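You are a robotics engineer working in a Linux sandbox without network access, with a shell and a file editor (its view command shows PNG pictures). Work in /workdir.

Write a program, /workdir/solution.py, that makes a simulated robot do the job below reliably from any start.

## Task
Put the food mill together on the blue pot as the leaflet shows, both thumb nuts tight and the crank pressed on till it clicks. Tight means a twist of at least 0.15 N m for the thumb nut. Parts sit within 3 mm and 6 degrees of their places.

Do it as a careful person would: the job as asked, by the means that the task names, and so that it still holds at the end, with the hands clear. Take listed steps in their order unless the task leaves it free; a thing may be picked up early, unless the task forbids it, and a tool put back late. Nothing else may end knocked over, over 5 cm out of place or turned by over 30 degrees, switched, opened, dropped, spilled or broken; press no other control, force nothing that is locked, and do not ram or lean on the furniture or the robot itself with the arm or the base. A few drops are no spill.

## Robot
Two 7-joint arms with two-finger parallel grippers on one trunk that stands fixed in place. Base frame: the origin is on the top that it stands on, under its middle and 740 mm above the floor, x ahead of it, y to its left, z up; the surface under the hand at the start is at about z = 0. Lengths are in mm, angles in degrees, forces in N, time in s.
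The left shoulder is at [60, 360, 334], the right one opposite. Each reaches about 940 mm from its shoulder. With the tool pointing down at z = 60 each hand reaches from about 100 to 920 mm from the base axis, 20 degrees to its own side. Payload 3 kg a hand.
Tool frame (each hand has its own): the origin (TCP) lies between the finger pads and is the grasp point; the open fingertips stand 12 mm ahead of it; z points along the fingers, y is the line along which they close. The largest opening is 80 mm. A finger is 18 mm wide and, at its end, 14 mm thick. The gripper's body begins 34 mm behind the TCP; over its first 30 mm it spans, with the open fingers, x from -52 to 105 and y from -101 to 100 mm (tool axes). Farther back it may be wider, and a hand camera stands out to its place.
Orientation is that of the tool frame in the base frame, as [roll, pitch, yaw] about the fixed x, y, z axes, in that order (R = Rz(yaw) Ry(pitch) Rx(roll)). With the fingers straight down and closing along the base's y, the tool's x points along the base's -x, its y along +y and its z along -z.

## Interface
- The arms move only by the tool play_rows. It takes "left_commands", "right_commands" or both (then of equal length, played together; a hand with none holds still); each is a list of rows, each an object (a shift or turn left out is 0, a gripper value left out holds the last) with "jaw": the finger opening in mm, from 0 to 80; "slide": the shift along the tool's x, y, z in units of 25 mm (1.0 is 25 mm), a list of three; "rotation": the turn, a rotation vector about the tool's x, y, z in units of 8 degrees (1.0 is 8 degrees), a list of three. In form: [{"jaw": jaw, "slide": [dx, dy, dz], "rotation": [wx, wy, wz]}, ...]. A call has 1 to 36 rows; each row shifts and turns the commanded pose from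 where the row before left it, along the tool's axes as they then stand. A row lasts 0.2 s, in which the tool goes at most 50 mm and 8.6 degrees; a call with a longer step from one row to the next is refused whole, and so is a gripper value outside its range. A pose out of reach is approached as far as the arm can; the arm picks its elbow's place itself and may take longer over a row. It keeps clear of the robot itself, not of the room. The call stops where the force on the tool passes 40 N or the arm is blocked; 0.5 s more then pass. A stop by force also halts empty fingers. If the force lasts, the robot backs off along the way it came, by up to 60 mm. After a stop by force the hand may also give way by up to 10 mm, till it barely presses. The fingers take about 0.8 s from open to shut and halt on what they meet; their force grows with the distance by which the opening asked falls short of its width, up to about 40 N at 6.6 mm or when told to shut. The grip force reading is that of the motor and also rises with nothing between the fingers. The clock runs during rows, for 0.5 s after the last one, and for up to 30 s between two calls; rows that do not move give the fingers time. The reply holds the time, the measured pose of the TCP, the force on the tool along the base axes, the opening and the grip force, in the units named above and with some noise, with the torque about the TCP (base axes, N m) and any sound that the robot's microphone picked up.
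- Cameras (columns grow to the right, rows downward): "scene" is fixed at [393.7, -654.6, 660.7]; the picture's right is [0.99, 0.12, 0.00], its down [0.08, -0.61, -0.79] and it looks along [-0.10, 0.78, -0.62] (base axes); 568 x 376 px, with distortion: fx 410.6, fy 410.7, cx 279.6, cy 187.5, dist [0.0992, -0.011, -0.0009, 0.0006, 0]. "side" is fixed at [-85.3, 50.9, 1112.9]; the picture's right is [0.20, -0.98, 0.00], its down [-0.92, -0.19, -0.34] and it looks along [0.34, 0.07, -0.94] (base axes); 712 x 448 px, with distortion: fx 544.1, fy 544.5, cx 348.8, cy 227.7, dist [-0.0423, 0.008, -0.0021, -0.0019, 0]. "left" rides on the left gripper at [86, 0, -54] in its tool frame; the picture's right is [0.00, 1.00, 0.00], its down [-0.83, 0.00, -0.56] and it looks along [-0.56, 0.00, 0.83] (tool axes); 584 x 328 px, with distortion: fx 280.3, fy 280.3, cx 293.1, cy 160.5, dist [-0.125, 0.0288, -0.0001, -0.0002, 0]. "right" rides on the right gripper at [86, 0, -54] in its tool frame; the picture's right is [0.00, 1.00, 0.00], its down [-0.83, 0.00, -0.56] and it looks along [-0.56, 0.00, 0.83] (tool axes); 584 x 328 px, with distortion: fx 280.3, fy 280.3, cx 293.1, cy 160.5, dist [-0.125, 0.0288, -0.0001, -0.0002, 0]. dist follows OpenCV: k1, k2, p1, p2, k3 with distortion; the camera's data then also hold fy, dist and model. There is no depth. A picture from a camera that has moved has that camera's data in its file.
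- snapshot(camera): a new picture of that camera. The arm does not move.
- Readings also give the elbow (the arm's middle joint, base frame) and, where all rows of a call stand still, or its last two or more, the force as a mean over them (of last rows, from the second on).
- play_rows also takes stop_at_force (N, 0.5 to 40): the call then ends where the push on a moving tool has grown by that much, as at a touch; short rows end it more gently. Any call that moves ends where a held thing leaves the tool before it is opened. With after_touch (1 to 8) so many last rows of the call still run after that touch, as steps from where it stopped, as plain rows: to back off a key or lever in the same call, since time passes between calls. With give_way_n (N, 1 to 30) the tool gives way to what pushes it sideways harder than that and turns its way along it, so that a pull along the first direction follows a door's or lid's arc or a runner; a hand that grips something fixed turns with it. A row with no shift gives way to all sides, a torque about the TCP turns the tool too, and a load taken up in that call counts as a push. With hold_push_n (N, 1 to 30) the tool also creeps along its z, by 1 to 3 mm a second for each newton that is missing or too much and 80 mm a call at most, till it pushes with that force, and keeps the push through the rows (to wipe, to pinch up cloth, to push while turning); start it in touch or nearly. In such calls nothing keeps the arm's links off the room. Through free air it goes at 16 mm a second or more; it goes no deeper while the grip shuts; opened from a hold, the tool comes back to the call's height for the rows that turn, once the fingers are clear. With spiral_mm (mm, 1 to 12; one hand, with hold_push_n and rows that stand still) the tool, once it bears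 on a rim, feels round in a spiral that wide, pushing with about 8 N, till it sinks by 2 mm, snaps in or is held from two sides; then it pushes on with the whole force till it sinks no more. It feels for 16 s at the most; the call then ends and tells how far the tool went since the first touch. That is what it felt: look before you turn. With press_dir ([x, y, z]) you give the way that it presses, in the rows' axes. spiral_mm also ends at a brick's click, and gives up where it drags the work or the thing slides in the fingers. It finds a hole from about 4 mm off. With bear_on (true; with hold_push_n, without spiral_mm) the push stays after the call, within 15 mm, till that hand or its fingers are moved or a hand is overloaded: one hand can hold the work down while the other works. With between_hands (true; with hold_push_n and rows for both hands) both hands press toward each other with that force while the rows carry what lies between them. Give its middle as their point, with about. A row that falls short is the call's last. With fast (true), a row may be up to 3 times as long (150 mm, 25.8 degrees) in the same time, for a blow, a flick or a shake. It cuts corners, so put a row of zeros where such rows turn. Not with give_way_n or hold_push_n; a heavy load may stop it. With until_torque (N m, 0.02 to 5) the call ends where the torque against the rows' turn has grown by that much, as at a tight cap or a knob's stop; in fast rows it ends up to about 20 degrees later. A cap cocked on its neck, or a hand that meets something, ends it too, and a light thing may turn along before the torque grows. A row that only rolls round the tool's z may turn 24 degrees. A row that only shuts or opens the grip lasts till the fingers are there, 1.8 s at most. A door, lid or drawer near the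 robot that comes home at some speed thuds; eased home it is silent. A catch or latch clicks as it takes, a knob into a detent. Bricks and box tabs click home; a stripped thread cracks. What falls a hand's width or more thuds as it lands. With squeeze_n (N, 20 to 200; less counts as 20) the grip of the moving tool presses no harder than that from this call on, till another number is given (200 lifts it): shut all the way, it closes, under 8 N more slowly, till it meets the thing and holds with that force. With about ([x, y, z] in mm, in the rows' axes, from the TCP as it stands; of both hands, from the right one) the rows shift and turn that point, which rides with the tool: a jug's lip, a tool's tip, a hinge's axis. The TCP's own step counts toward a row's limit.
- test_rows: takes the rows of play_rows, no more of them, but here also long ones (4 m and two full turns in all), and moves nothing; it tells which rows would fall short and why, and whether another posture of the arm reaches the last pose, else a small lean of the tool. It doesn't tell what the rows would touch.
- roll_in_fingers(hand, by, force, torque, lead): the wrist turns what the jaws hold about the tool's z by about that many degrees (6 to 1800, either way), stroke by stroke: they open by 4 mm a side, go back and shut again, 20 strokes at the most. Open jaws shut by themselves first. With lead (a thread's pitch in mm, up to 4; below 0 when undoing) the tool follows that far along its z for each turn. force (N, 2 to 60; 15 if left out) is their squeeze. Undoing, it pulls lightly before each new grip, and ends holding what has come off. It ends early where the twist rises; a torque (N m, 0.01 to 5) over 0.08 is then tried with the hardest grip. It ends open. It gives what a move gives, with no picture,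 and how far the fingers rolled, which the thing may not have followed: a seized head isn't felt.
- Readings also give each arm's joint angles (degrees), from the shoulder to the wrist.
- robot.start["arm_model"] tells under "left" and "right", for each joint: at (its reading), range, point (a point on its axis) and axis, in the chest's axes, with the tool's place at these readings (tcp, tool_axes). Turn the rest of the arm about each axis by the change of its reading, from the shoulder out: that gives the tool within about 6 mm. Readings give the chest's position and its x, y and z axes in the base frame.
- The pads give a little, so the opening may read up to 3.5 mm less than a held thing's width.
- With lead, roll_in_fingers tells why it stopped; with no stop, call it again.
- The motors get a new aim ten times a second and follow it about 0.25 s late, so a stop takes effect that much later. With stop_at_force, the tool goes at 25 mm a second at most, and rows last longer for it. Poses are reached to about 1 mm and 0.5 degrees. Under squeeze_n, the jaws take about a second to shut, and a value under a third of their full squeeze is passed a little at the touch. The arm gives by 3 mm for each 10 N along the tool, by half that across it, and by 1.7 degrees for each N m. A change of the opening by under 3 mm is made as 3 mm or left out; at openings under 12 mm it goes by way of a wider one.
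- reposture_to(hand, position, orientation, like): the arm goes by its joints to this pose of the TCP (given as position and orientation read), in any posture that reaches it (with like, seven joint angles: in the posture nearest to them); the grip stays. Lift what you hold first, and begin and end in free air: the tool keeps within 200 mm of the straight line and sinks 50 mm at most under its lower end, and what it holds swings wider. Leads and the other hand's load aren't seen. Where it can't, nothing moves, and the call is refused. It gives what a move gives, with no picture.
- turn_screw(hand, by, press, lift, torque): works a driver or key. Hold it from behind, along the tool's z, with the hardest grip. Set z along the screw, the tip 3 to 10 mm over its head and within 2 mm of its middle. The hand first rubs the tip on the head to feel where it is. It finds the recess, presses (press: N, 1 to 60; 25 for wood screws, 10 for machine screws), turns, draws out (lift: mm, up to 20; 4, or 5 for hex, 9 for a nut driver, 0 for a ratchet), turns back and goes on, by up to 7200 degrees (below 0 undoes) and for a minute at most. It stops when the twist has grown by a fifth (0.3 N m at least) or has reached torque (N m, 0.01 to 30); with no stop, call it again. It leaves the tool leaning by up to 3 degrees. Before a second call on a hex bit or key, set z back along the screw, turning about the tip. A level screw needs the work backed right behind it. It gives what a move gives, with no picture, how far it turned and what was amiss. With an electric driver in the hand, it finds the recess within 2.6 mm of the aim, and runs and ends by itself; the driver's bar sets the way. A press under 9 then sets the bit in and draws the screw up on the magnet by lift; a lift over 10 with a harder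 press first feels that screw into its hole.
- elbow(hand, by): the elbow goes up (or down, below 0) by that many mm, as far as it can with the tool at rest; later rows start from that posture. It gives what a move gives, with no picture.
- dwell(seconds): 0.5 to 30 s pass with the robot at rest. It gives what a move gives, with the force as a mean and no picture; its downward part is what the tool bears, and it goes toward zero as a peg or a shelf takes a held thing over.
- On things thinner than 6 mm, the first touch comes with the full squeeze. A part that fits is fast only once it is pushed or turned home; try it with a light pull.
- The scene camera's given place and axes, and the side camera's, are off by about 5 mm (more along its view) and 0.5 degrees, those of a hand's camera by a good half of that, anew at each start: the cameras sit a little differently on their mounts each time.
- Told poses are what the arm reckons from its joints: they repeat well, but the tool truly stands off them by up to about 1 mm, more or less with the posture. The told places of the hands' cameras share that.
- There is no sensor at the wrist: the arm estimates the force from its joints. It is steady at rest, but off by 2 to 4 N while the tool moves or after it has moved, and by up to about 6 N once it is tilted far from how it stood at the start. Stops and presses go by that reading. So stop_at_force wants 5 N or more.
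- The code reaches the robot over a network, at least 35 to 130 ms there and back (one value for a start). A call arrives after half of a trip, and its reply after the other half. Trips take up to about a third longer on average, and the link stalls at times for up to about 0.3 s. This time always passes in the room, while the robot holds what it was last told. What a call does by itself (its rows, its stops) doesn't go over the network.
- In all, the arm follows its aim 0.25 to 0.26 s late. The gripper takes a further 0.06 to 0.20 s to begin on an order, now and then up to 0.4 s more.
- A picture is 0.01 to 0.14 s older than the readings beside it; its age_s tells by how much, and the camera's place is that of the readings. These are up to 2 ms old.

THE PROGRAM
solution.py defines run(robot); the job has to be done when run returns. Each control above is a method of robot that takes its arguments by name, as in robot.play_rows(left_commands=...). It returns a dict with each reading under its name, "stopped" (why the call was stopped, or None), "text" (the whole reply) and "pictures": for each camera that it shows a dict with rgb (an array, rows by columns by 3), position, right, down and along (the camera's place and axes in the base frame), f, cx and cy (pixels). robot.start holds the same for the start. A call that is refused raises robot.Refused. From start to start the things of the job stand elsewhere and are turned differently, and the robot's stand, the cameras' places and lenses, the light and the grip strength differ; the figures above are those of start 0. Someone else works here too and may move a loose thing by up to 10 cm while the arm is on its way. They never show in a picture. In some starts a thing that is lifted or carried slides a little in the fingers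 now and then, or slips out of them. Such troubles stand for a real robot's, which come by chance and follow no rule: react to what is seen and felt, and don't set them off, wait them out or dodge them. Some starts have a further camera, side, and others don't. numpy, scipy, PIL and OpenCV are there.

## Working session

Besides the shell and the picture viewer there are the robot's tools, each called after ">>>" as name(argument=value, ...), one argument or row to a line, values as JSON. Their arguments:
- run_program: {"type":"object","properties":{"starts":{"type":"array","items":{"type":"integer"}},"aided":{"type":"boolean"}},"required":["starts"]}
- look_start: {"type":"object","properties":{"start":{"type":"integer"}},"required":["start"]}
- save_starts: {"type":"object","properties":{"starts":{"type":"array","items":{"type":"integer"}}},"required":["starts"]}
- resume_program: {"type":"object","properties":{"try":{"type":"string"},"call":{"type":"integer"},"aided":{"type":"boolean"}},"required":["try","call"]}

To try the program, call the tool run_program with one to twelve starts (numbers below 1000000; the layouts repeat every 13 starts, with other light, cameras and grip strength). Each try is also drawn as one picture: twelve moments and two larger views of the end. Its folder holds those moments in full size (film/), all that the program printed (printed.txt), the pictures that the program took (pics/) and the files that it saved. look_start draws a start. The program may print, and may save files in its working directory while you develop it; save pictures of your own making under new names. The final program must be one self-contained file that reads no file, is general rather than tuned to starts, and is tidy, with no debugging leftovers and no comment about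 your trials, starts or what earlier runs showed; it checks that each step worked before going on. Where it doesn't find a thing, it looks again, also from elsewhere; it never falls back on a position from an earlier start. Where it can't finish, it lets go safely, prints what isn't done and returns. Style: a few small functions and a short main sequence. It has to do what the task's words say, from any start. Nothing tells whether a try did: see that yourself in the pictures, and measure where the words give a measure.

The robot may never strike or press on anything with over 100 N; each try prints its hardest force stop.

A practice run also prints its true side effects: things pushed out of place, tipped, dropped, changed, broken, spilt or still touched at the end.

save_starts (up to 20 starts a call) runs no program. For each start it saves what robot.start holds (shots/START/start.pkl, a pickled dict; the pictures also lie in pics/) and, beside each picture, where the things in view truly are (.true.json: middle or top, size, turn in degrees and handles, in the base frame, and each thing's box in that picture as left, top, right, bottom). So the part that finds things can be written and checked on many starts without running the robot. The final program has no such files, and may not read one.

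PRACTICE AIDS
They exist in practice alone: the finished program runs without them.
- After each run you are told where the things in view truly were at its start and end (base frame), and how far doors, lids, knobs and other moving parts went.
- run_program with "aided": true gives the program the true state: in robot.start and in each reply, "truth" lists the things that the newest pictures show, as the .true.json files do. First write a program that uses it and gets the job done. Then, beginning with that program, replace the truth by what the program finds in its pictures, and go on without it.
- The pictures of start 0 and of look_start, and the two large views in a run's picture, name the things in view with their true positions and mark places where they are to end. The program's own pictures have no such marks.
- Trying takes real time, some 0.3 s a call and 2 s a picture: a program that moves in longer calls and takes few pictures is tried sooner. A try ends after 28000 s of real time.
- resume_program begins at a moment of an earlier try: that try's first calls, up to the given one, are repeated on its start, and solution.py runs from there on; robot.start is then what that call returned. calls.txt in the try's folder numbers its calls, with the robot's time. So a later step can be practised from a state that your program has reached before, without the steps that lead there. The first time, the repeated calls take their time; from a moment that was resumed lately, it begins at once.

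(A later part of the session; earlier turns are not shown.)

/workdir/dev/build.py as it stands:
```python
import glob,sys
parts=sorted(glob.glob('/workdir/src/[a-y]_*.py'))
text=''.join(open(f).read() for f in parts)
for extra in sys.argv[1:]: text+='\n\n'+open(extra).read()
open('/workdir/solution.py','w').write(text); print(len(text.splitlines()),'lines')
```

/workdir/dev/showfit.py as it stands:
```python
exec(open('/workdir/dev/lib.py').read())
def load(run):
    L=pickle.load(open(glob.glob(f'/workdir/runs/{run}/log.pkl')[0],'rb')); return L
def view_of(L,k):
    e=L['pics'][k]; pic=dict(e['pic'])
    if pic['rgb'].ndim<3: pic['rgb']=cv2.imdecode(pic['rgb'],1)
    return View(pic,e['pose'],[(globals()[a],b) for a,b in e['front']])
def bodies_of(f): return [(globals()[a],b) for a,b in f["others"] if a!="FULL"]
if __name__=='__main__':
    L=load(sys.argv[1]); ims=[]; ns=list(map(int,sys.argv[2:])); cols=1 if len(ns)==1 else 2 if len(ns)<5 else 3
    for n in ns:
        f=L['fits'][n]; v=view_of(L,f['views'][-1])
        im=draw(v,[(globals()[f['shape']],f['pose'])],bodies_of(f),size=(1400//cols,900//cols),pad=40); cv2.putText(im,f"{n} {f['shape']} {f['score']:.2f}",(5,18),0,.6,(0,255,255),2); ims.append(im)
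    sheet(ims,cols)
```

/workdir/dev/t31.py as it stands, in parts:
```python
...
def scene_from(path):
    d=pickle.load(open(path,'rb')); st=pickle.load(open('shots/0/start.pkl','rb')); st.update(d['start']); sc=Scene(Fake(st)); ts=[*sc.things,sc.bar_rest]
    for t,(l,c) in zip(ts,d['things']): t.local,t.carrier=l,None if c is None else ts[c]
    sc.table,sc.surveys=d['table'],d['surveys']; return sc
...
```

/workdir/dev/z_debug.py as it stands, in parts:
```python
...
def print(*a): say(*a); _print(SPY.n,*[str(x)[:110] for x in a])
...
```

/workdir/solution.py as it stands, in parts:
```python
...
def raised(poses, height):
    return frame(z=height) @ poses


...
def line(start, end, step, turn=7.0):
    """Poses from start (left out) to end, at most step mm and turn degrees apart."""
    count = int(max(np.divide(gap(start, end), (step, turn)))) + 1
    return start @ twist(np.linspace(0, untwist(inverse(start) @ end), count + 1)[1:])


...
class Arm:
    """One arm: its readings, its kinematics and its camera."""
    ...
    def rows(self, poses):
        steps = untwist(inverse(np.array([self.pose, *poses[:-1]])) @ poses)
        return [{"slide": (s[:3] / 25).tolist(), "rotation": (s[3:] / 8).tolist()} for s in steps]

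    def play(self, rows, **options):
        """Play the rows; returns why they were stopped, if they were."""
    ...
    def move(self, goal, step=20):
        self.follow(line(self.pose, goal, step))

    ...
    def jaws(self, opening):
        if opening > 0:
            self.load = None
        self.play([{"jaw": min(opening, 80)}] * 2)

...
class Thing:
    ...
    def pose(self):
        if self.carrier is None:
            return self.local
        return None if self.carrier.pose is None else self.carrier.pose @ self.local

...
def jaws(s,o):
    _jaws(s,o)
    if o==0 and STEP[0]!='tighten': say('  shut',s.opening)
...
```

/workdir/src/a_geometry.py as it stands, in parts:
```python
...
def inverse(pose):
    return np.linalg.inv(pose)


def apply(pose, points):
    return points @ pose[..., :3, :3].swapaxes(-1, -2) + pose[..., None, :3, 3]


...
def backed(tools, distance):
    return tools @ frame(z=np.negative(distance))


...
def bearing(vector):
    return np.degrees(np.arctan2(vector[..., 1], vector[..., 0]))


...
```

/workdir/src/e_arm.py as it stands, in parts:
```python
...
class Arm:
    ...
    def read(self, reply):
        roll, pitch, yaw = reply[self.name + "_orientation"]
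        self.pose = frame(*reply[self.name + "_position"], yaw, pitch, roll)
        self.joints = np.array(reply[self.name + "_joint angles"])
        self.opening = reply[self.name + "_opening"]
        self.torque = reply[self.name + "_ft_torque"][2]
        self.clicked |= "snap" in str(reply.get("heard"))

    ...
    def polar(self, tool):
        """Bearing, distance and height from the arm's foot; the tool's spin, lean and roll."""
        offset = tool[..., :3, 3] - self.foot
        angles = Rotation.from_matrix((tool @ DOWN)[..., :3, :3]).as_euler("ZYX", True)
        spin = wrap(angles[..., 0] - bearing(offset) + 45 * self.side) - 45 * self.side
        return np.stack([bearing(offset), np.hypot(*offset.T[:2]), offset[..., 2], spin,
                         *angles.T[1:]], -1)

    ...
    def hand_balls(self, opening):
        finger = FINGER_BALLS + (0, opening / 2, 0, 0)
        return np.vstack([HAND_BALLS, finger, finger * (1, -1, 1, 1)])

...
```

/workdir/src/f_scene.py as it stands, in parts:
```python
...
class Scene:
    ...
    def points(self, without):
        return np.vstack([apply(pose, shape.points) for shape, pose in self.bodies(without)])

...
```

```bash
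cd /workdir && cat dev/t31.py | head -30; cat src/f_scene.py; cat dev/lib.py
```

```text
import sys
exec(open('/workdir/dev/fake.py').read().split("if __name__")[0])
def scene_from(path):
    d=pickle.load(open(path,'rb')); st=pickle.load(open('shots/0/start.pkl','rb')); st.update(d['start']); sc=Scene(Fake(st)); ts=[*sc.things,sc.bar_rest]
    for t,(l,c) in zip(ts,d['things']): t.local,t.carrier=l,None if c is None else ts[c]
    sc.table,sc.surveys=d['table'],d['surveys']; return sc
if __name__=='__main__':
    sc=scene_from('runs/040_start36/scene_896.pkl'); c=sc.crank; arm=sc.arms[1]; P=c.pose; print(P.round(2))
    for pose in (P,levelled(P,CRANK.rests)):
        c.put(pose); grips,costs=grips_for(sc,arm,c); print(pose[2,3],len(grips),np.isfinite(costs).sum(),np.sort(costs)[:5])
    stages=backed(c.pose@grips,[[90],[50],[20],[0]]); starts,joints=arm.overhead(stages[0])
    txt,m=why(arm,starts,joints,stages,c.width+24,sc.obstacles())
    for k in range(0,len(txt),max(1,len(txt)//40)): print(f'{costs[k]:.0f}',txt[k])


# ---------------------------------------------------------------- the scene

# A seat lies at `point` of its base, at any of `turns` even turns. The part meets its
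# `mate` `mouth` mm above the seat and is let go `drop` mm above it.
Seat = namedtuple("Seat", "base mate point turns mouth drop")
ANY_SIDE, TWO_SIDES = frame(yaw=np.arange(0, 360, 10)), frame(yaw=[0, 180])
SURVEY = [(40, 380, 42), (5, 380, 42), (-30, 380, 42), (-65, 380, 42),
          (-50, 570, 12), (-20, 570, 12), (10, 570, 12), (40, 570, 12)]


class Thing:
    """Lies on the table, sits on another thing or rides in a hand (its carrier).

    The jaws hold it, `width` apart, along the y axis of one of the frames in `grips`.
    """

    def __init__(self, name, shape, width=None, grips=(), seat=None):
        self.name, self.shape, self.width, self.grips, self.seat = name, shape, width, grips, seat
        self.put(None)

    @property
    def pose(self):
        if self.carrier is None:
            return self.local
        return None if self.carrier.pose is None else self.carrier.pose @ self.local

    @property
    def seated(self):
        return isinstance(self.carrier, Thing)

    @property
    def height(self):
        """Of its seat, over the table."""
        return self.seat.point[2] + self.seat.base.height if self.seat else 0

    def put(self, pose, carrier=None):
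        self.carrier = carrier
        self.local = pose if carrier is None else inverse(carrier.pose) @ pose

    def places(self):
        """The poses that it may take on its seat."""
        base, turns = self.seat.base.pose, np.arange(0, 360, 360 / self.seat.turns)
        middle = apply(base, np.array([self.seat.point]))[0]
        return frame(*middle, bearing(base[:3, 0]) + turns)


class Scene:
    """The two arms and what is known about the things on the table."""

    def __init__(self, robot):
        self.arms = [Arm(robot, "left"), Arm(robot, "right")]
        self.chance, self.surveys, self.table = np.random.default_rng(0), 0, None
        self.leaflet, self.pot = Thing("leaflet", LEAFLET), Thing("pot", POT)
        self.bar_rest = Thing("bar rest", BAR_REST)
        walls = frame(yaw=[35, 55, 125, 145, 215, 235, 305, 325]) @ frame(0, 80.7, 65, roll=-26)
        bowl = Thing("bowl", BOWL, 3, [np.concatenate(walls[:, None] @ TWO_SIDES)],
                     Seat(self.pot, None, (0, 0, 60), 2, 35, 0))
        disc = Thing("sieve disc", DISC, 17, [frame(z=23) @ ANY_SIDE],
                     Seat(bowl, None, (0, 0, 3), 12, 19, 19))
        paddle = Thing("paddle", PADDLE, 8, [frame(z=82) @ ANY_SIDE],
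                       Seat(bowl, disc, (0, 0, 7), 6, 10, 0))
        spacer = Thing("spacer", SPACER, 17, [frame(z=13) @ ANY_SIDE],
                       Seat(bowl, paddle, (0, 0, 58), 12, 54, 13))
        bar = Thing("cross bar", BAR, 24, [frame(z=12) @ TWO_SIDES],
                    Seat(bowl, paddle, (0, 0, 75), 2, 37, 0))
        nuts = [Thing("thumb nut", NUT, 25, [frame(z=z) @ ANY_SIDE for z in (14, 19)],
                      Seat(bowl, None, (x, 0, 89), 12, 6, 0)) for x in (98, -98)]
        crank = Thing("crank", CRANK, 19, [frame(z=18) @ ANY_SIDE, frame(58.3, 0, 27) @ ANY_SIDE],
                      Seat(bowl, paddle, (0, 0, 101), 2, 11, 0))
        self.bowl, self.disc, self.paddle, self.spacer = bowl, disc, paddle, spacer
        self.bar, self.nuts, self.crank = bar, nuts, crank
        self.things = [self.leaflet, self.pot, bowl, disc, bar, crank, paddle, *nuts, spacer]

    def bodies(self, *without):
        things = [t for t in [*self.things, self.bar_rest] if t not in without and t.pose is not None]
        return [(STAND, np.eye(4))] + [(thing.shape, thing.pose) for thing in things]

    def points(self, without):
        return np.vstack([apply(pose, shape.points) for shape, pose in self.bodies(without)])

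    def obstacles(self, without=None):
        return cKDTree(self.points(without))

    def look_around(self):
        """Pictures of the table from both hands, from new viewpoints each time."""
        views = []
        for arm in self.arms:
            shots = []
            arm.jaws(80)
            arm.swing(arm.home)
            for station in SURVEY:
                aside = self.chance.uniform(-1, 1, 3) * (12, 20, 8) * (self.surveys > 0)
                arm.follow(arm.sweep(arm.pose, arm.station(*station + aside)))
                shots.append((arm.snap(), arm.pose))
            arm.follow(arm.sweep(arm.pose, arm.overhead(arm.home)[0]))
            arm.stow()
            if not self.surveys:
                arm.calibrate([picture for picture, _ in shots])
            views += [View(picture, tool @ arm.mount, [(OPEN_JAWS, tool)]) for picture, tool in shots]
        self.surveys += 1
        return views

    def look_of(self, thing):
        if thing is self.bowl.carrier:
            bowl = [apply(self.bowl.local, solid) for solid in BOWL.solids]
            return Shape([*POT.solids, *bowl], "blue", symmetry=2)
        return thing.shape

    def survey(self):
        """Find all loose things anew, looking up to three times."""
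        views, loose = [], {thing: thing.pose for thing in self.things if not thing.seated}
        for _ in range(3):
            views += self.look_around()
            self.table = table_top(views)
            for thing in loose:
                thing.put(None)
            for thing, last in sorted(loose.items(), key=lambda item: item[1] is None):
                thing.put(search(self.look_of(thing), views, self.bodies(), self.table, last))
            if all(thing.pose is not None for thing in loose):
                break
        if self.bowl.seated and self.pot.pose is not None:
            self.track_bowl_and_pot(best_views(POT, self.pot.pose, views, []), 8)
        if self.bar.pose is not None and tilt(self.bar.pose) < 1 and 7 < self.bar.pose[2, 3] < 21:
            self.bar_rest.put(raised(self.bar.pose, -14))

    def track(self, thing, views, spread, needed=True):
        """Update a thing's pose from pictures that may show it where it was."""
        rests = [frame(z=thing.height)] if thing.seated else thing.shape.rests
        shape, start, others = thing.shape, levelled(thing.pose, rests), self.bodies(thing)
        if np.greater(gap(start, thing.pose), 5).any():
            start, spread = thing.pose, ASKEW
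        if thing is self.bar.carrier:
            shape, others = BARRED_BOWL, self.bodies(thing, self.bar)
        views = [view for view in views if view.outline(shape, start, others)[2].sum() > 70]
        pose, score = fit(shape, start, views, others, spread)
        if score > 0.4:
            thing.put(pose, thing.carrier)
        elif views and needed:
            raise Setback(f"the {thing.name} isn't where it was")

    def track_bowl_and_pot(self, views, turn):
        """Update both poses, the pot's by about so many degrees at most."""
        self.track(self.bowl, views, ON_TABLE, False)
        seen = self.bowl.pose
        self.track(self.pot, views, (*ON_TABLE[:5], turn), False)
        self.bowl.put(seen, self.pot)

    def track_load(self, arm, view):
        """Update the pose of the thing in the fingers; returns whether it was made out."""
        part, start = arm.load, arm.pose @ arm.held
        fits = [fit(part.shape, start, [view], self.bodies(part), spread, arm.pose)
                for spread in IN_HAND]
        best = np.argmax([score - 0.05 * i for i, (_, score) in enumerate(fits)])
        pose, score = fits[best]
        if score > 0.36:
            part.put(pose, arm)
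            arm.held = part.local if best else arm.held
        return score > 0.36
import glob,pickle,time,sys
for _f in sorted(glob.glob('/workdir/src/[a-y]_*.py')): exec(compile(open(_f).read(),_f,'exec'))
np.set_printoptions(precision=2,suppress=True,linewidth=200)
MOUNT0=frame(86,0,-54)@frame(pitch=-34.2)@frame(yaw=90)
def survey_data(s): return pickle.load(open(glob.glob(f'/workdir/runs/022_start{s}/s1.pkl')[0],'rb'))
def draw(view,bodies,others=(),scale=2,crop=True,edges=False,pad=25,size=None):
    pts=[]
    for sh,po in bodies:
        m,p,w=view.outline(sh,po,[b for b in list(bodies)+list(others) if b[1] is not po]); px,al=view.trace(po,m,p)
        ok=view.edges.query(edge_keys(px,al))[0]<1.5 if len(px) else np.zeros(0,bool); pts.append((px,al,ok))
    P=np.vstack([p[0] for p in pts]); l,t,r,b=0,0,*CANVAS
    if crop and len(P): l,t=np.maximum(P.min(0)-pad,0).astype(int); r,b=np.minimum(P.max(0)+pad,CANVAS).astype(int)
    if size: scale=min(size[0]/(r-l),size[1]/(b-t))
    im=cv2.resize(view.rgb.clip(0,255).astype(np.uint8)[t:b,l:r,::-1],None,fx=scale,fy=scale,interpolation=cv2.INTER_CUBIC)
    f=lambda u:tuple(np.int32(((u-(l,t)+.5)*scale-.5)*16))
    if edges:
        for e in view.edges.data: cv2.circle(im,f(e[:2]),8,(255,255,0),-1,cv2.LINE_AA,4)
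    for px,al,ok in pts:
        for u,a,k in zip(px,al,ok): cv2.line(im,f(u-a*.25),f(u+a*.25),(0,255,0) if k else (255,0,255),1,cv2.LINE_AA,4)
    return im
def sheet(ims,cols,out='/workdir/v/m.png'):
    h=max(i.shape[0] for i in ims); w=max(i.shape[1] for i in ims); M=np.zeros((h*((len(ims)+cols-1)//cols),w*cols,3),np.uint8)
    for k,i in enumerate(ims): M[k//cols*h:k//cols*h+i.shape[0],k%cols*w:k%cols*w+i.shape[1]]=i
    cv2.imwrite(out,M)
```

```bash
cd /workdir && cat src/b_shapes.py
```

```text
# ---------------------------------------------------------------- shapes

def skin(grid):
    """The quads between neighbouring points of a grid."""
    corners = grid[:-1, :-1], grid[1:, :-1], grid[1:, 1:], grid[:-1, 1:]
    return np.stack(corners, 2).reshape(-1, 4, 3)


def lathe(*profile, x=0.0, y=0.0):
    """A round solid from its outline: (radius, height) points, anticlockwise."""
    r, z = np.array(profile + profile[:1], float).T
    turn = np.linspace(0, 2 * np.pi, 73 if r.max() > 40 else 33)[:, None]
    return skin(np.stack([x + r * np.cos(turn), y + r * np.sin(turn), z + 0 * turn], -1))


def rod(radius, low, high, x=0.0, y=0.0):
    return lathe((0, low), (radius, low), (radius, high), (0, high), x=x, y=y)


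def tube(start, end, radius):
    way = np.subtract(end, start)
    lying = frame(*start, bearing(way), np.degrees(np.arccos(unit(way)[2])))
    return apply(lying, rod(radius, 0, np.linalg.norm(way)))


def slab(top, under):
    """A solid from its top face, anticlockwise, and the way to its under face."""
    top = np.array(top, float)
    walls = skin(np.stack([top + under, top], 1)[[0, 1, 2, 3, 0]])
    return np.concatenate([walls, [top, (top + under)[::-1]]])


def box(x0, x1, y0, y1, z0, z1):
    return slab([(x0, y0, z1), (x1, y0, z1), (x1, y1, z1), (x0, y1, z1)], (0, 0, z0 - z1))


def around(count, *solids):
    """The solids, repeated evenly round the z axis."""
    return [apply(frame(yaw=360 * i / count), s) for i in range(count) for s in solids]


def thinned(points, spacing):
    return points[np.unique(points // spacing, axis=0, return_index=True)[1]]


def scatter(solid, spacing):
    """Points spread over the faces of a solid."""
    points = []
    for a, b, c, d in solid:
        counts = np.linalg.norm([b - a, d - a], axis=1) * 1.5 // spacing + 2
        s, t = np.mgrid[0:1:counts[0] * 1j, 0:1:counts[1] * 1j].reshape(2, -1, 1)
        points.append((a + s * (b - a)) * (1 - t) + (d + s * (c - d)) * t)
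    return thinned(np.concatenate(points), spacing)


def sample(clouds):
    """About 90 points, the same number from each cloud."""
    chance = np.random.default_rng(0)
    return np.concatenate([chance.choice(cloud, 90 // len(clouds)) for cloud in clouds])


class Shape:
    """A rigid body: faces, the edges that a camera may see, and points on its surface.

    The first `painted` solids have the colour that gives the body away. It looks the
    same after 1 / `symmetry` of a turn, and rests on the table at the (pitch, roll)
    pairs in `rests`, the upright one first.
    """

    def __init__(self, solids, colour="any", painted=1, symmetry=360, rests=((0, 0),)):
        self.solids, self.colour, self.symmetry = solids, colour, symmetry
        faces = np.concatenate(solids)
        normals = unit(np.cross(faces[:, 2] - faces[:, 0], faces[:, 3] - faces[:, 1]))
        real = np.linalg.norm(normals, axis=1) > 0.5
        self.faces, self.normals = faces[real], normals[real]
        clouds = [scatter(solid, 4) for solid in solids]
        self.points = np.concatenate(clouds)
        self.samples, self.painted = sample(clouds), sample(clouds[:painted])
        turned = [frame(pitch=pitch, roll=roll) for pitch, roll in rests]
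        self.rests = [raised(t, -apply(t, faces)[..., 2].min()) for t in turned]
        self.trace_edges()

    def trace_edges(self):
        """Cut the edges into short pieces, each with the normals of its two faces."""
        starts, ends = self.faces.reshape(-1, 3), np.roll(self.faces, -1, 1).reshape(-1, 3)
        twin = cKDTree(np.c_[starts, ends]).query(np.c_[ends, starts])[1]
        counts = np.ceil(np.linalg.norm(ends - starts, axis=1) / 4 - 1e-6).astype(int)
        counts[twin <= np.arange(len(twin))] = 0
        edge = np.repeat(np.arange(len(counts)), counts)
        self.pieces = (ends - starts)[edge] / counts[edge, None]
        order = np.arange(len(edge)) - (np.cumsum(counts) - counts)[edge]
        self.middles = starts[edge] + self.pieces * (order[:, None] + 0.5)
        self.sides = self.normals[edge // 4], self.normals[twin[edge] // 4]
        self.sharp = (self.sides[0] * self.sides[1]).sum(1) < 0.75


def finger(gap):
    """The pad, tip and shank of the finger that stands `gap` mm from the hand's middle."""
    shank = [(9.7, 21.7, -30), (9.7, 30.8, -30), (9.7, 14.8, -5.52), (9.7, 8, -5.52)]
    solids = (box(-8.6, 8.6, 0, 9.34, -5.5, 9.7), box(-8.6, 8.6, 9.36, 14.4, -5.5, 9.7),
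              slab(shank, (-19.4, 0, 0)))
    return [solid + (0, gap, 0) for solid in solids]


BEAD = [(80.9 + 2.3 * np.cos(a), 87.7 + 2.3 * np.sin(a)) for a in np.radians(range(-54, 235, 36))]
POT = Shape([lathe((0, 0), (77, 0), (80.6, 1.6), (82.2, 5.5), *BEAD, (78.8, 5.7), (0, 5.7)),
             *around(2, tube((-21.6, 109.8, 69), (21.6, 109.8, 69), 3.8),
                     *(tube((26 * s, 77, 66), (21.6 * s, 109.8, 69), 3.8) for s in (1, -1)))],
            "blue", symmetry=2)
BOWL = Shape([*around(2, box(-9.5, 9.5, 95, 132.5, 58, 69)),
              lathe((43, 0), (53, 0), (53, 4), (86, 73), (88.4, 73), (88.4, 75), (84.1, 75),
                    (48.8, 3), (43, 3)),
              *around(2, box(87, 110.3, -11.5, 11.5, 71, 75), rod(2.9, 75, 95, x=98)),
              *around(4, apply(frame(yaw=45), box(68, 94.2, -7.1, 7.1, 30, 34)))],
             "red", painted=2, symmetry=2)
DISC = Shape([lathe((3.1, 0), (48.4, 0), (48.4, 3), (8.6, 3), (8.6, 19), (4.5, 19), (3.1, 17))],
             "grey")
PADDLE = Shape([lathe((0, 5), (2.5, 5), (2.5, 16), (7, 16), (7, 50.5), (3.75, 50.5),
                      (3.75, 92.5), (2.5, 92.5), (2.5, 104.5), (0, 104.5)),
                *around(3, slab([(10.8, -1.8, 2), (45.6, -6.4, 2), (41.3, 22.4, 20),
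                                 (11.2, 4.2, 20)], (0, 1.7, -2)))],
               "grey", 4, symmetry=3, rests=((0, 0), (12, -110)))
SPACER = Shape([lathe((4.15, 0), (8.75, 0), (8.75, 16.5), (5.2, 16.5), (4.15, 15))], "grey",
               rests=((0, 0), (90, 0)))
BAR = Shape([box(-112, 112, -12, 12, 0, 8), rod(4.8, 8, 8.05),
             *around(2, rod(3.9, 8, 8.05, x=98))], symmetry=2)
BAR.rests.append(frame(z=14))
BARRED_BOWL = Shape([*BOWL.solids, *(solid + (0, 0, 75) for solid in BAR.solids)])
BAR_REST = Shape([box(-65, 65, -8, 8, 0, 6), *around(2, box(40, 50, -30, 30, 0, 14))])
NUT = Shape([lathe((3.6, 0), (7.7, 0), (7.7, 5), (12.7, 5), (12.7, 16), (3.6, 16))], "dark",
            rests=((0, 0), (90, 0)))
CRANK = Shape([lathe((0, 5), (7, 5), (11.1, 13), (11.1, 34), (7, 39), (0, 39), x=58.3),
               lathe((3.85, 0), (8.7, 0), (8.7, 17), (7, 19.3), (0, 19.3), (0, 2)),
               box(7, 68.3, -5.2, 5.2, 0.3, 5)], "red", symmetry=1,
              rests=((0, 0), (-2, 91), (-2, -91), (-19, 180)))
LEAFLET = Shape([slab([(-210, -96, 5), (210, -96, 5), (210, 56, 265), (-210, 56, 265)], (0, 1, -1)),
                 box(-210, 210, -93, 96, 0, 2)], "grey", symmetry=1)
FINGER, OPEN_JAWS = Shape(finger(0)), Shape(around(2, *finger(40)))
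STAND = Shape([rod(52, 0, 55), box(-100, 58, -30, 30, 55, 115), rod(20, 115, 700),
               *(solid + (60, y, 0) for y in (-360, 360) for solid in (
                   lathe((0, 0), (78, 0), (64, 140), (64, 400), (0, 400)),
                   box(-155, -10, -96, 96, 0, 20), box(-155, -10, -70, 70, 20, 100)))])
```

```bash
cd /workdir && export OMP_NUM_THREADS=1 OPENBLAS_NUM_THREADS=1 && cat > dev/t40.py <<'E'
exec(open('/workdir/dev/t31.py').read().rsplit("if __name__",1)[0])
sc=scene_from('runs/042_start39/scene_158.pkl')
L=pickle.load(open('runs/042_start39/log.pkl','rb'))
arm=sc.arms[1]
for k in (39,40,41):
    T=L['pics'][k]['pose']@inverse(arm.mount); print(k,T[:3,3],bearing(T[:3,0]),arm.polar(T))
T=backed(L['pics'][40]['pose']@inverse(arm.mount),-35)
print('grasp',T.round(2))
for name,th in (('bowl',sc.bowl),('pot',sc.pot),('paddle',sc.paddle)):
    P=apply(th.pose,th.shape.points); Q=apply(inverse(T),P)
    B=arm.hand_balls(41); d=np.linalg.norm(Q[:,None]-B[None,:,:3],axis=2)-B[None,:,3]
    i,j=np.unravel_index(d.argmin(),d.shape); print(name,d.min(),'pt tool',Q[i],'own',th.shape.points[i],'ball',B[j])
    order=np.argsort(d.min(1))[:400:25]
    for i in order: print('   ',d[i].min().round(1),Q[i],th.shape.points[i])
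E
python dev/t40.py; python dev/showfit.py 042_start39 65 66 72 82
```

```text
39 [352.78  91.43 107.33] -10.019172225770667 [ 57.03 537.98 107.33 112.95  -0.03  -0.13]
40 [351.48  91.52  51.93] -10.519172225770673 [ 57.15 537.34  51.93 112.33  -0.03  -0.13]
41 [186.84 147.09 213.73] 11.780151064773824 [ 75.95 522.62 213.73 115.83   0.17   0.17]
grasp [[  0.98  -0.18  -0.   351.47]
 [ -0.18  -0.98   0.    91.6 ]
 [ -0.    -0.    -1.    16.93]
 [  0.     0.     0.     1.  ]]
bowl 9.057095973523516 pt tool [ -40.86  -20.03 -111.29] own [  -9.5 -132.5   69. ] ball [   0.    0. -152.   52.]
    9.1 [ -40.86  -20.03 -111.29] [  -9.5 -132.5   69. ]
    15.7 [ -43.84  -31.79 -111.32] [   2.37 -130.     69.  ]
    19.5 [ -46.4   -31.7  -100.33] [   2.37 -127.5    58.  ]
    24.4 [ -51.39  -31.5  -100.36] [   2.37 -122.5    58.  ]
    28.7 [ -63.39  -19.12 -102.61] [  -9.5 -110.    60.2]
    32.9 [ -64.12  -38.1  -111.43] [   9.5 -110.    69. ]
    37.6 [ -73.82  -30.57 -111.48] [   2.37 -100.     69.  ]
    41.6 [ -78.76  -28.   -102.7 ] [ -0.  -95.   60.2]
    45.5 [ -90.26  -12.9  -117.55] [-14.6  -82.82  75.  ]
    48.9 [ -91.95   -5.77 -110.79] [-21.67 -80.87  68.24]
    50.8 [-99.49 -17.43 -91.81] [ -9.73 -73.91  49.21]
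    51.7 [ -88.96  -38.8  -115.56] [ 11.21 -85.18  73.  ]
    53.0 [ -98.04  -16.19 -101.33] [-11.02 -75.26  58.74]
    53.7 [-101.66   -7.95  -96.7 ] [-19.11 -71.34  54.1 ]
    54.7 [-105.92    0.77  -87.06] [-27.66 -66.77  44.45]
    55.3 [ -91.74  -34.67 -108.44] [  7.2  -82.27  65.86]
pot 7.859522910182637 pt tool [-60.66  -8.03 -51.56] own [ -21.6  -113.53   68.26] ball [-43.  -7. -54.  10.]
    7.9 [-60.66  -8.03 -51.56] [ -21.6  -113.53   68.26]
    14.0 [-64.79 -15.44 -48.48] [ -13.98 -109.8    65.2 ]
    18.1 [-67.74 -20.38 -54.96] [  -8.89 -107.11   71.69]
    23.4 [-63.04 -33.34 -49.55] [   3.81 -112.49   66.31]
    29.2 [-62.41 -41.02 -51.48] [  11.44 -113.53   68.26]
    35.1 [-69.77 -43.17 -50.76] [  13.98 -106.29   67.55]
    39.5 [-92.37  -3.32 -53.49] [-24.63 -81.61  70.17]
    41.2 [-69.35 -50.84 -54.89] [  21.6  -107.11   71.69]
    41.8 [-92.98 -20.77 -53.56] [ -7.17 -81.93  70.29]
    42.9 [-95.91  -1.94 -63.97] [-25.85 -78.01  80.66]
    43.9 [-96.31 -13.97 -58.79] [-13.8  -78.24  75.5 ]
    44.5 [-74.28 -51.58 -51.51] [  22.62 -102.23   68.31]
    45.2 [-98.1   -4.9  -51.05] [-22.75 -75.98  67.74]
    46.0 [-95.78 -25.51 -61.35] [ -2.31 -79.37  78.08]
    46.5 [-95.33  -4.18 -32.87] [-23.56 -78.71  49.56]
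    47.5 [-98.21  -4.9  -38.13] [-22.71 -75.86  54.82]
paddle 76.33363068673225 pt tool [-127.18  -25.76  -68.02] own [  0.22 -47.82  18.  ] ball [-43.  -7. -72.  10.]
    76.3 [-127.18  -25.76  -68.02] [  0.22 -47.82  18.  ]
    84.7 [-137.6     3.26  -52.08] [-28.34 -36.29   2.  ]
    92.1 [-144.98   -4.05  -50.06] [-20.76 -29.19   0.  ]
    100.7 [-152.26  -24.3   -68.01] [ -0.29 -22.7   18.  ]
    110.8 [-162.68  -23.07  -65.76] [ -1.11 -12.23  15.75]
    118.2 [-168.15  -25.4   -92.54] [ 1.37 -6.87 42.54]
    120.7 [-173.33  -16.92  -71.32] [-6.87 -1.37 21.31]
    122.6 [-171.32  -24.66 -100.5 ] [ 0.73 -3.68 50.5 ]
    124.4 [-175.22  -30.73  -76.6 ] [ 7.    0.   26.62]
    125.6 [-175.13  -27.63 -142.49] [ 3.75  0.   92.5 ]
    127.0 [-177.43  -23.33 -154.5 ] [ -0.49   2.45 104.5 ]
    128.2 [-173.62  -51.95  -49.94] [28.2 -2.4  0. ]
    129.4 [-177.3   -44.01  -58.7 ] [20.39  1.58  8.75]
    130.2 [-181.77  -22.13  -84.57] [-1.37  6.87 34.58]
    131.6 [-178.62  -22.95 -116.25] [-0.73  3.68 66.25]
    133.7 [-186.7    -5.22  -70.03] [-18.04  12.45  20.  ]
```

```bash
cd /workdir && cp solution.py dev/sol_debug_042.py && cat > dev/p40.py <<'E'
def run(robot):
    np.set_printoptions(precision=1,suppress=True,linewidth=200)
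    class A(Arm):
        def __init__(s,robot):
            s.robot,s.name,s.side=robot,'right',-1; s.load=None; s.clicked=False
        def read(s,r):
            Arm.read(s,r); s.last=r
    arm=A(robot); arm.play([{}])
    def show(tag):
        r=robot.snapshot(camera='scene')
        print(tag,arm.pose[:3,3],arm.last['right_contact_force'],[(x['name'][-6:],*x['centre'],x.get('yaw')) for x in r['truth'] if x['name'] in('mill paddle','sieve disc','mill bowl')])
    show('start')
    goal=arm.pose.copy(); goal[:3,3]=(350.5,92.2,14.2)
    for h in (20,10,5,0):
        arm.play(arm.rows(line(arm.pose,raised(goal,h),3)),stop_at_force=6); show(h)
    arm.jaws(0); show('shut')
    base=arm.pose
    for h in (10,20,30,45,60,80,100):
        arm.move(backed(base,h),10); show(h)
E
python dev/build.py dev/p40.py
```

```text
1427 lines
```

>>> resume_program(
  try="042_start39",
  call=172,
  aided=true,
)

```text
start 39: the program ran to its end; ended at 393 s after 26 calls; force stops 0; side effects: mill sleeve is still touched; picture: runs/043_start39/film.png
truly, at the start (base frame, mm): enamel pot middle [183.0, 148.0, 45.0], turned -98.0 degrees; mill bowl middle [364.0, 452.0, 48.0], turned 78.0 degrees; sieve disc middle [72.0, -135.0, 10.0], turned 88.0 degrees; mill paddle middle [326.0, -172.0, 52.0], turned -10.0 degrees; spacer sleeve middle [350.0, 93.0, 8.0], turned -25.0 degrees; cross bar middle [507.0, 53.0, 18.0], turned -80.0 degrees; thumb nut middle [356.0, 22.0, 8.0], turned 136.0 degrees; thumb nut middle [432.0, -220.0, 8.0], turned -8.0 degrees; mill crank middle [165.0, -17.0, 10.0], turned 36.0 degrees; leaflet middle [671.0, 127.0, 133.0], turned -89.0 degrees; bar rest middle [507.0, 53.0, 7.0], turned -80.0 degrees
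truly, at the end (base frame, mm): enamel pot middle [183.0, 148.0, 45.0], turned -97.0 degrees; mill bowl middle [180.0, 148.0, 108.0], turned 83.0 degrees; sieve disc middle [181.0, 148.0, 73.0], turned 179.0 degrees; mill paddle middle [183.0, 146.0, 120.0], turned 5.0 degrees; spacer sleeve middle [350.0, 92.0, 108.0], turned -24.0 degrees; cross bar middle [507.0, 53.0, 18.0], turned -80.0 degrees; thumb nut middle [356.0, 22.0, 8.0], turned 136.0 degrees; thumb nut middle [432.0, -220.0, 8.0], turned -8.0 degrees; mill crank middle [165.0, -17.0, 10.0], turned 36.0 degrees; bar rest middle [507.0, 53.0, 7.0], turned -80.0 degrees; leaflet middle [671.0, 127.0, 133.0], turned -89.0 degrees
start [350.1  92.3  49.5] [2.1, 1.7, 1.2] [('l bowl', 185.0, 147.0, 108.0, 82.0), ('e disc', 184.0, 146.0, 73.0, -157.0), ('paddle', 184.0, 144.0, 120.0, -38.0)]
20 [351.   91.9  34.5] [1.5, 1.9, 0.1] [('l bowl', 185.0, 147.0, 108.0, 82.0), ('e disc', 184.0, 146.0, 73.0, -157.0), ('paddle', 184.0, 144.0, 120.0, -38.0)]
10 [351.3  92.2  23.9] [1.6, 1.5, 0.4] [('l bowl', 185.0, 147.0, 108.0, 82.0), ('e disc', 184.0, 146.0, 73.0, -157.0), ('paddle', 184.0, 144.0, 120.0, -38.0)]
5 [351.3  92.7  21.5] [3.1, 0.5, 4.5] [('l bowl', 185.0, 147.0, 109.0, 82.0), ('e disc', 184.0, 146.0, 74.0, -156.0), ('paddle', 185.0, 143.0, 121.0, -38.0)]
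0 [349.3  91.7  12.4] [3.9, 2.0, 0.8] [('l bowl', 180.0, 148.0, 108.0, 82.0), ('e disc', 180.0, 147.0, 73.0, 178.0), ('paddle', 136.0, 143.0, 121.0, 7.0)]
shut [349.   91.6  12.4] [3.7, 2.5, 0.7] [('l bowl', 180.0, 148.0, 108.0, 83.0), ('e disc', 181.0, 148.0, 73.0, 179.0), ('paddle', 183.0, 146.0, 120.0, 5.0)]
10 [349.2  92.   21.4] [3.2, -0.1, -0.7] [('l bowl', 180.0, 148.0, 108.0, 83.0), ('e disc', 181.0, 148.0, 73.0, 179.0), ('paddle', 183.0, 146.0, 120.0, 5.0)]
20 [348.3  91.3  32.7] [0.5, 2.7, -0.1] [('l bowl', 180.0, 148.0, 108.0, 83.0), ('e disc', 181.0, 148.0, 73.0, 179.0), ('paddle', 183.0, 146.0, 120.0, 5.0)]
30 [347.9  92.4  42.3] [1.8, 2.9, 0.1] [('l bowl', 180.0, 148.0, 108.0, 83.0), ('e disc', 181.0, 148.0, 73.0, 179.0), ('paddle', 183.0, 146.0, 120.0, 5.0)]
45 [349.8  91.5  57.7] [1.3, 2.7, 0.3] [('l bowl', 180.0, 148.0, 108.0, 83.0), ('e disc', 181.0, 148.0, 73.0, 179.0), ('paddle', 183.0, 146.0, 120.0, 5.0)]
60 [348.1  92.4  71.8] [2.4, 1.8, -0.2] [('l bowl', 180.0, 148.0, 108.0, 83.0), ('e disc', 181.0, 148.0, 73.0, 179.0), ('paddle', 183.0, 146.0, 120.0, 5.0)]
80 [348.4  91.7  93.1] [3.4, 1.5, 0.1] [('l bowl', 180.0, 148.0, 108.0, 83.0), ('e disc', 181.0, 148.0, 73.0, 179.0), ('paddle', 183.0, 146.0, 120.0, 5.0)]
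100 [348.6  92.6 112.3] [1.7, 1.8, -0.3] [('l bowl', 180.0, 148.0, 108.0, 83.0), ('e disc', 181.0, 148.0, 73.0, 179.0), ('paddle', 183.0, 146.0, 120.0, 5.0)]
```

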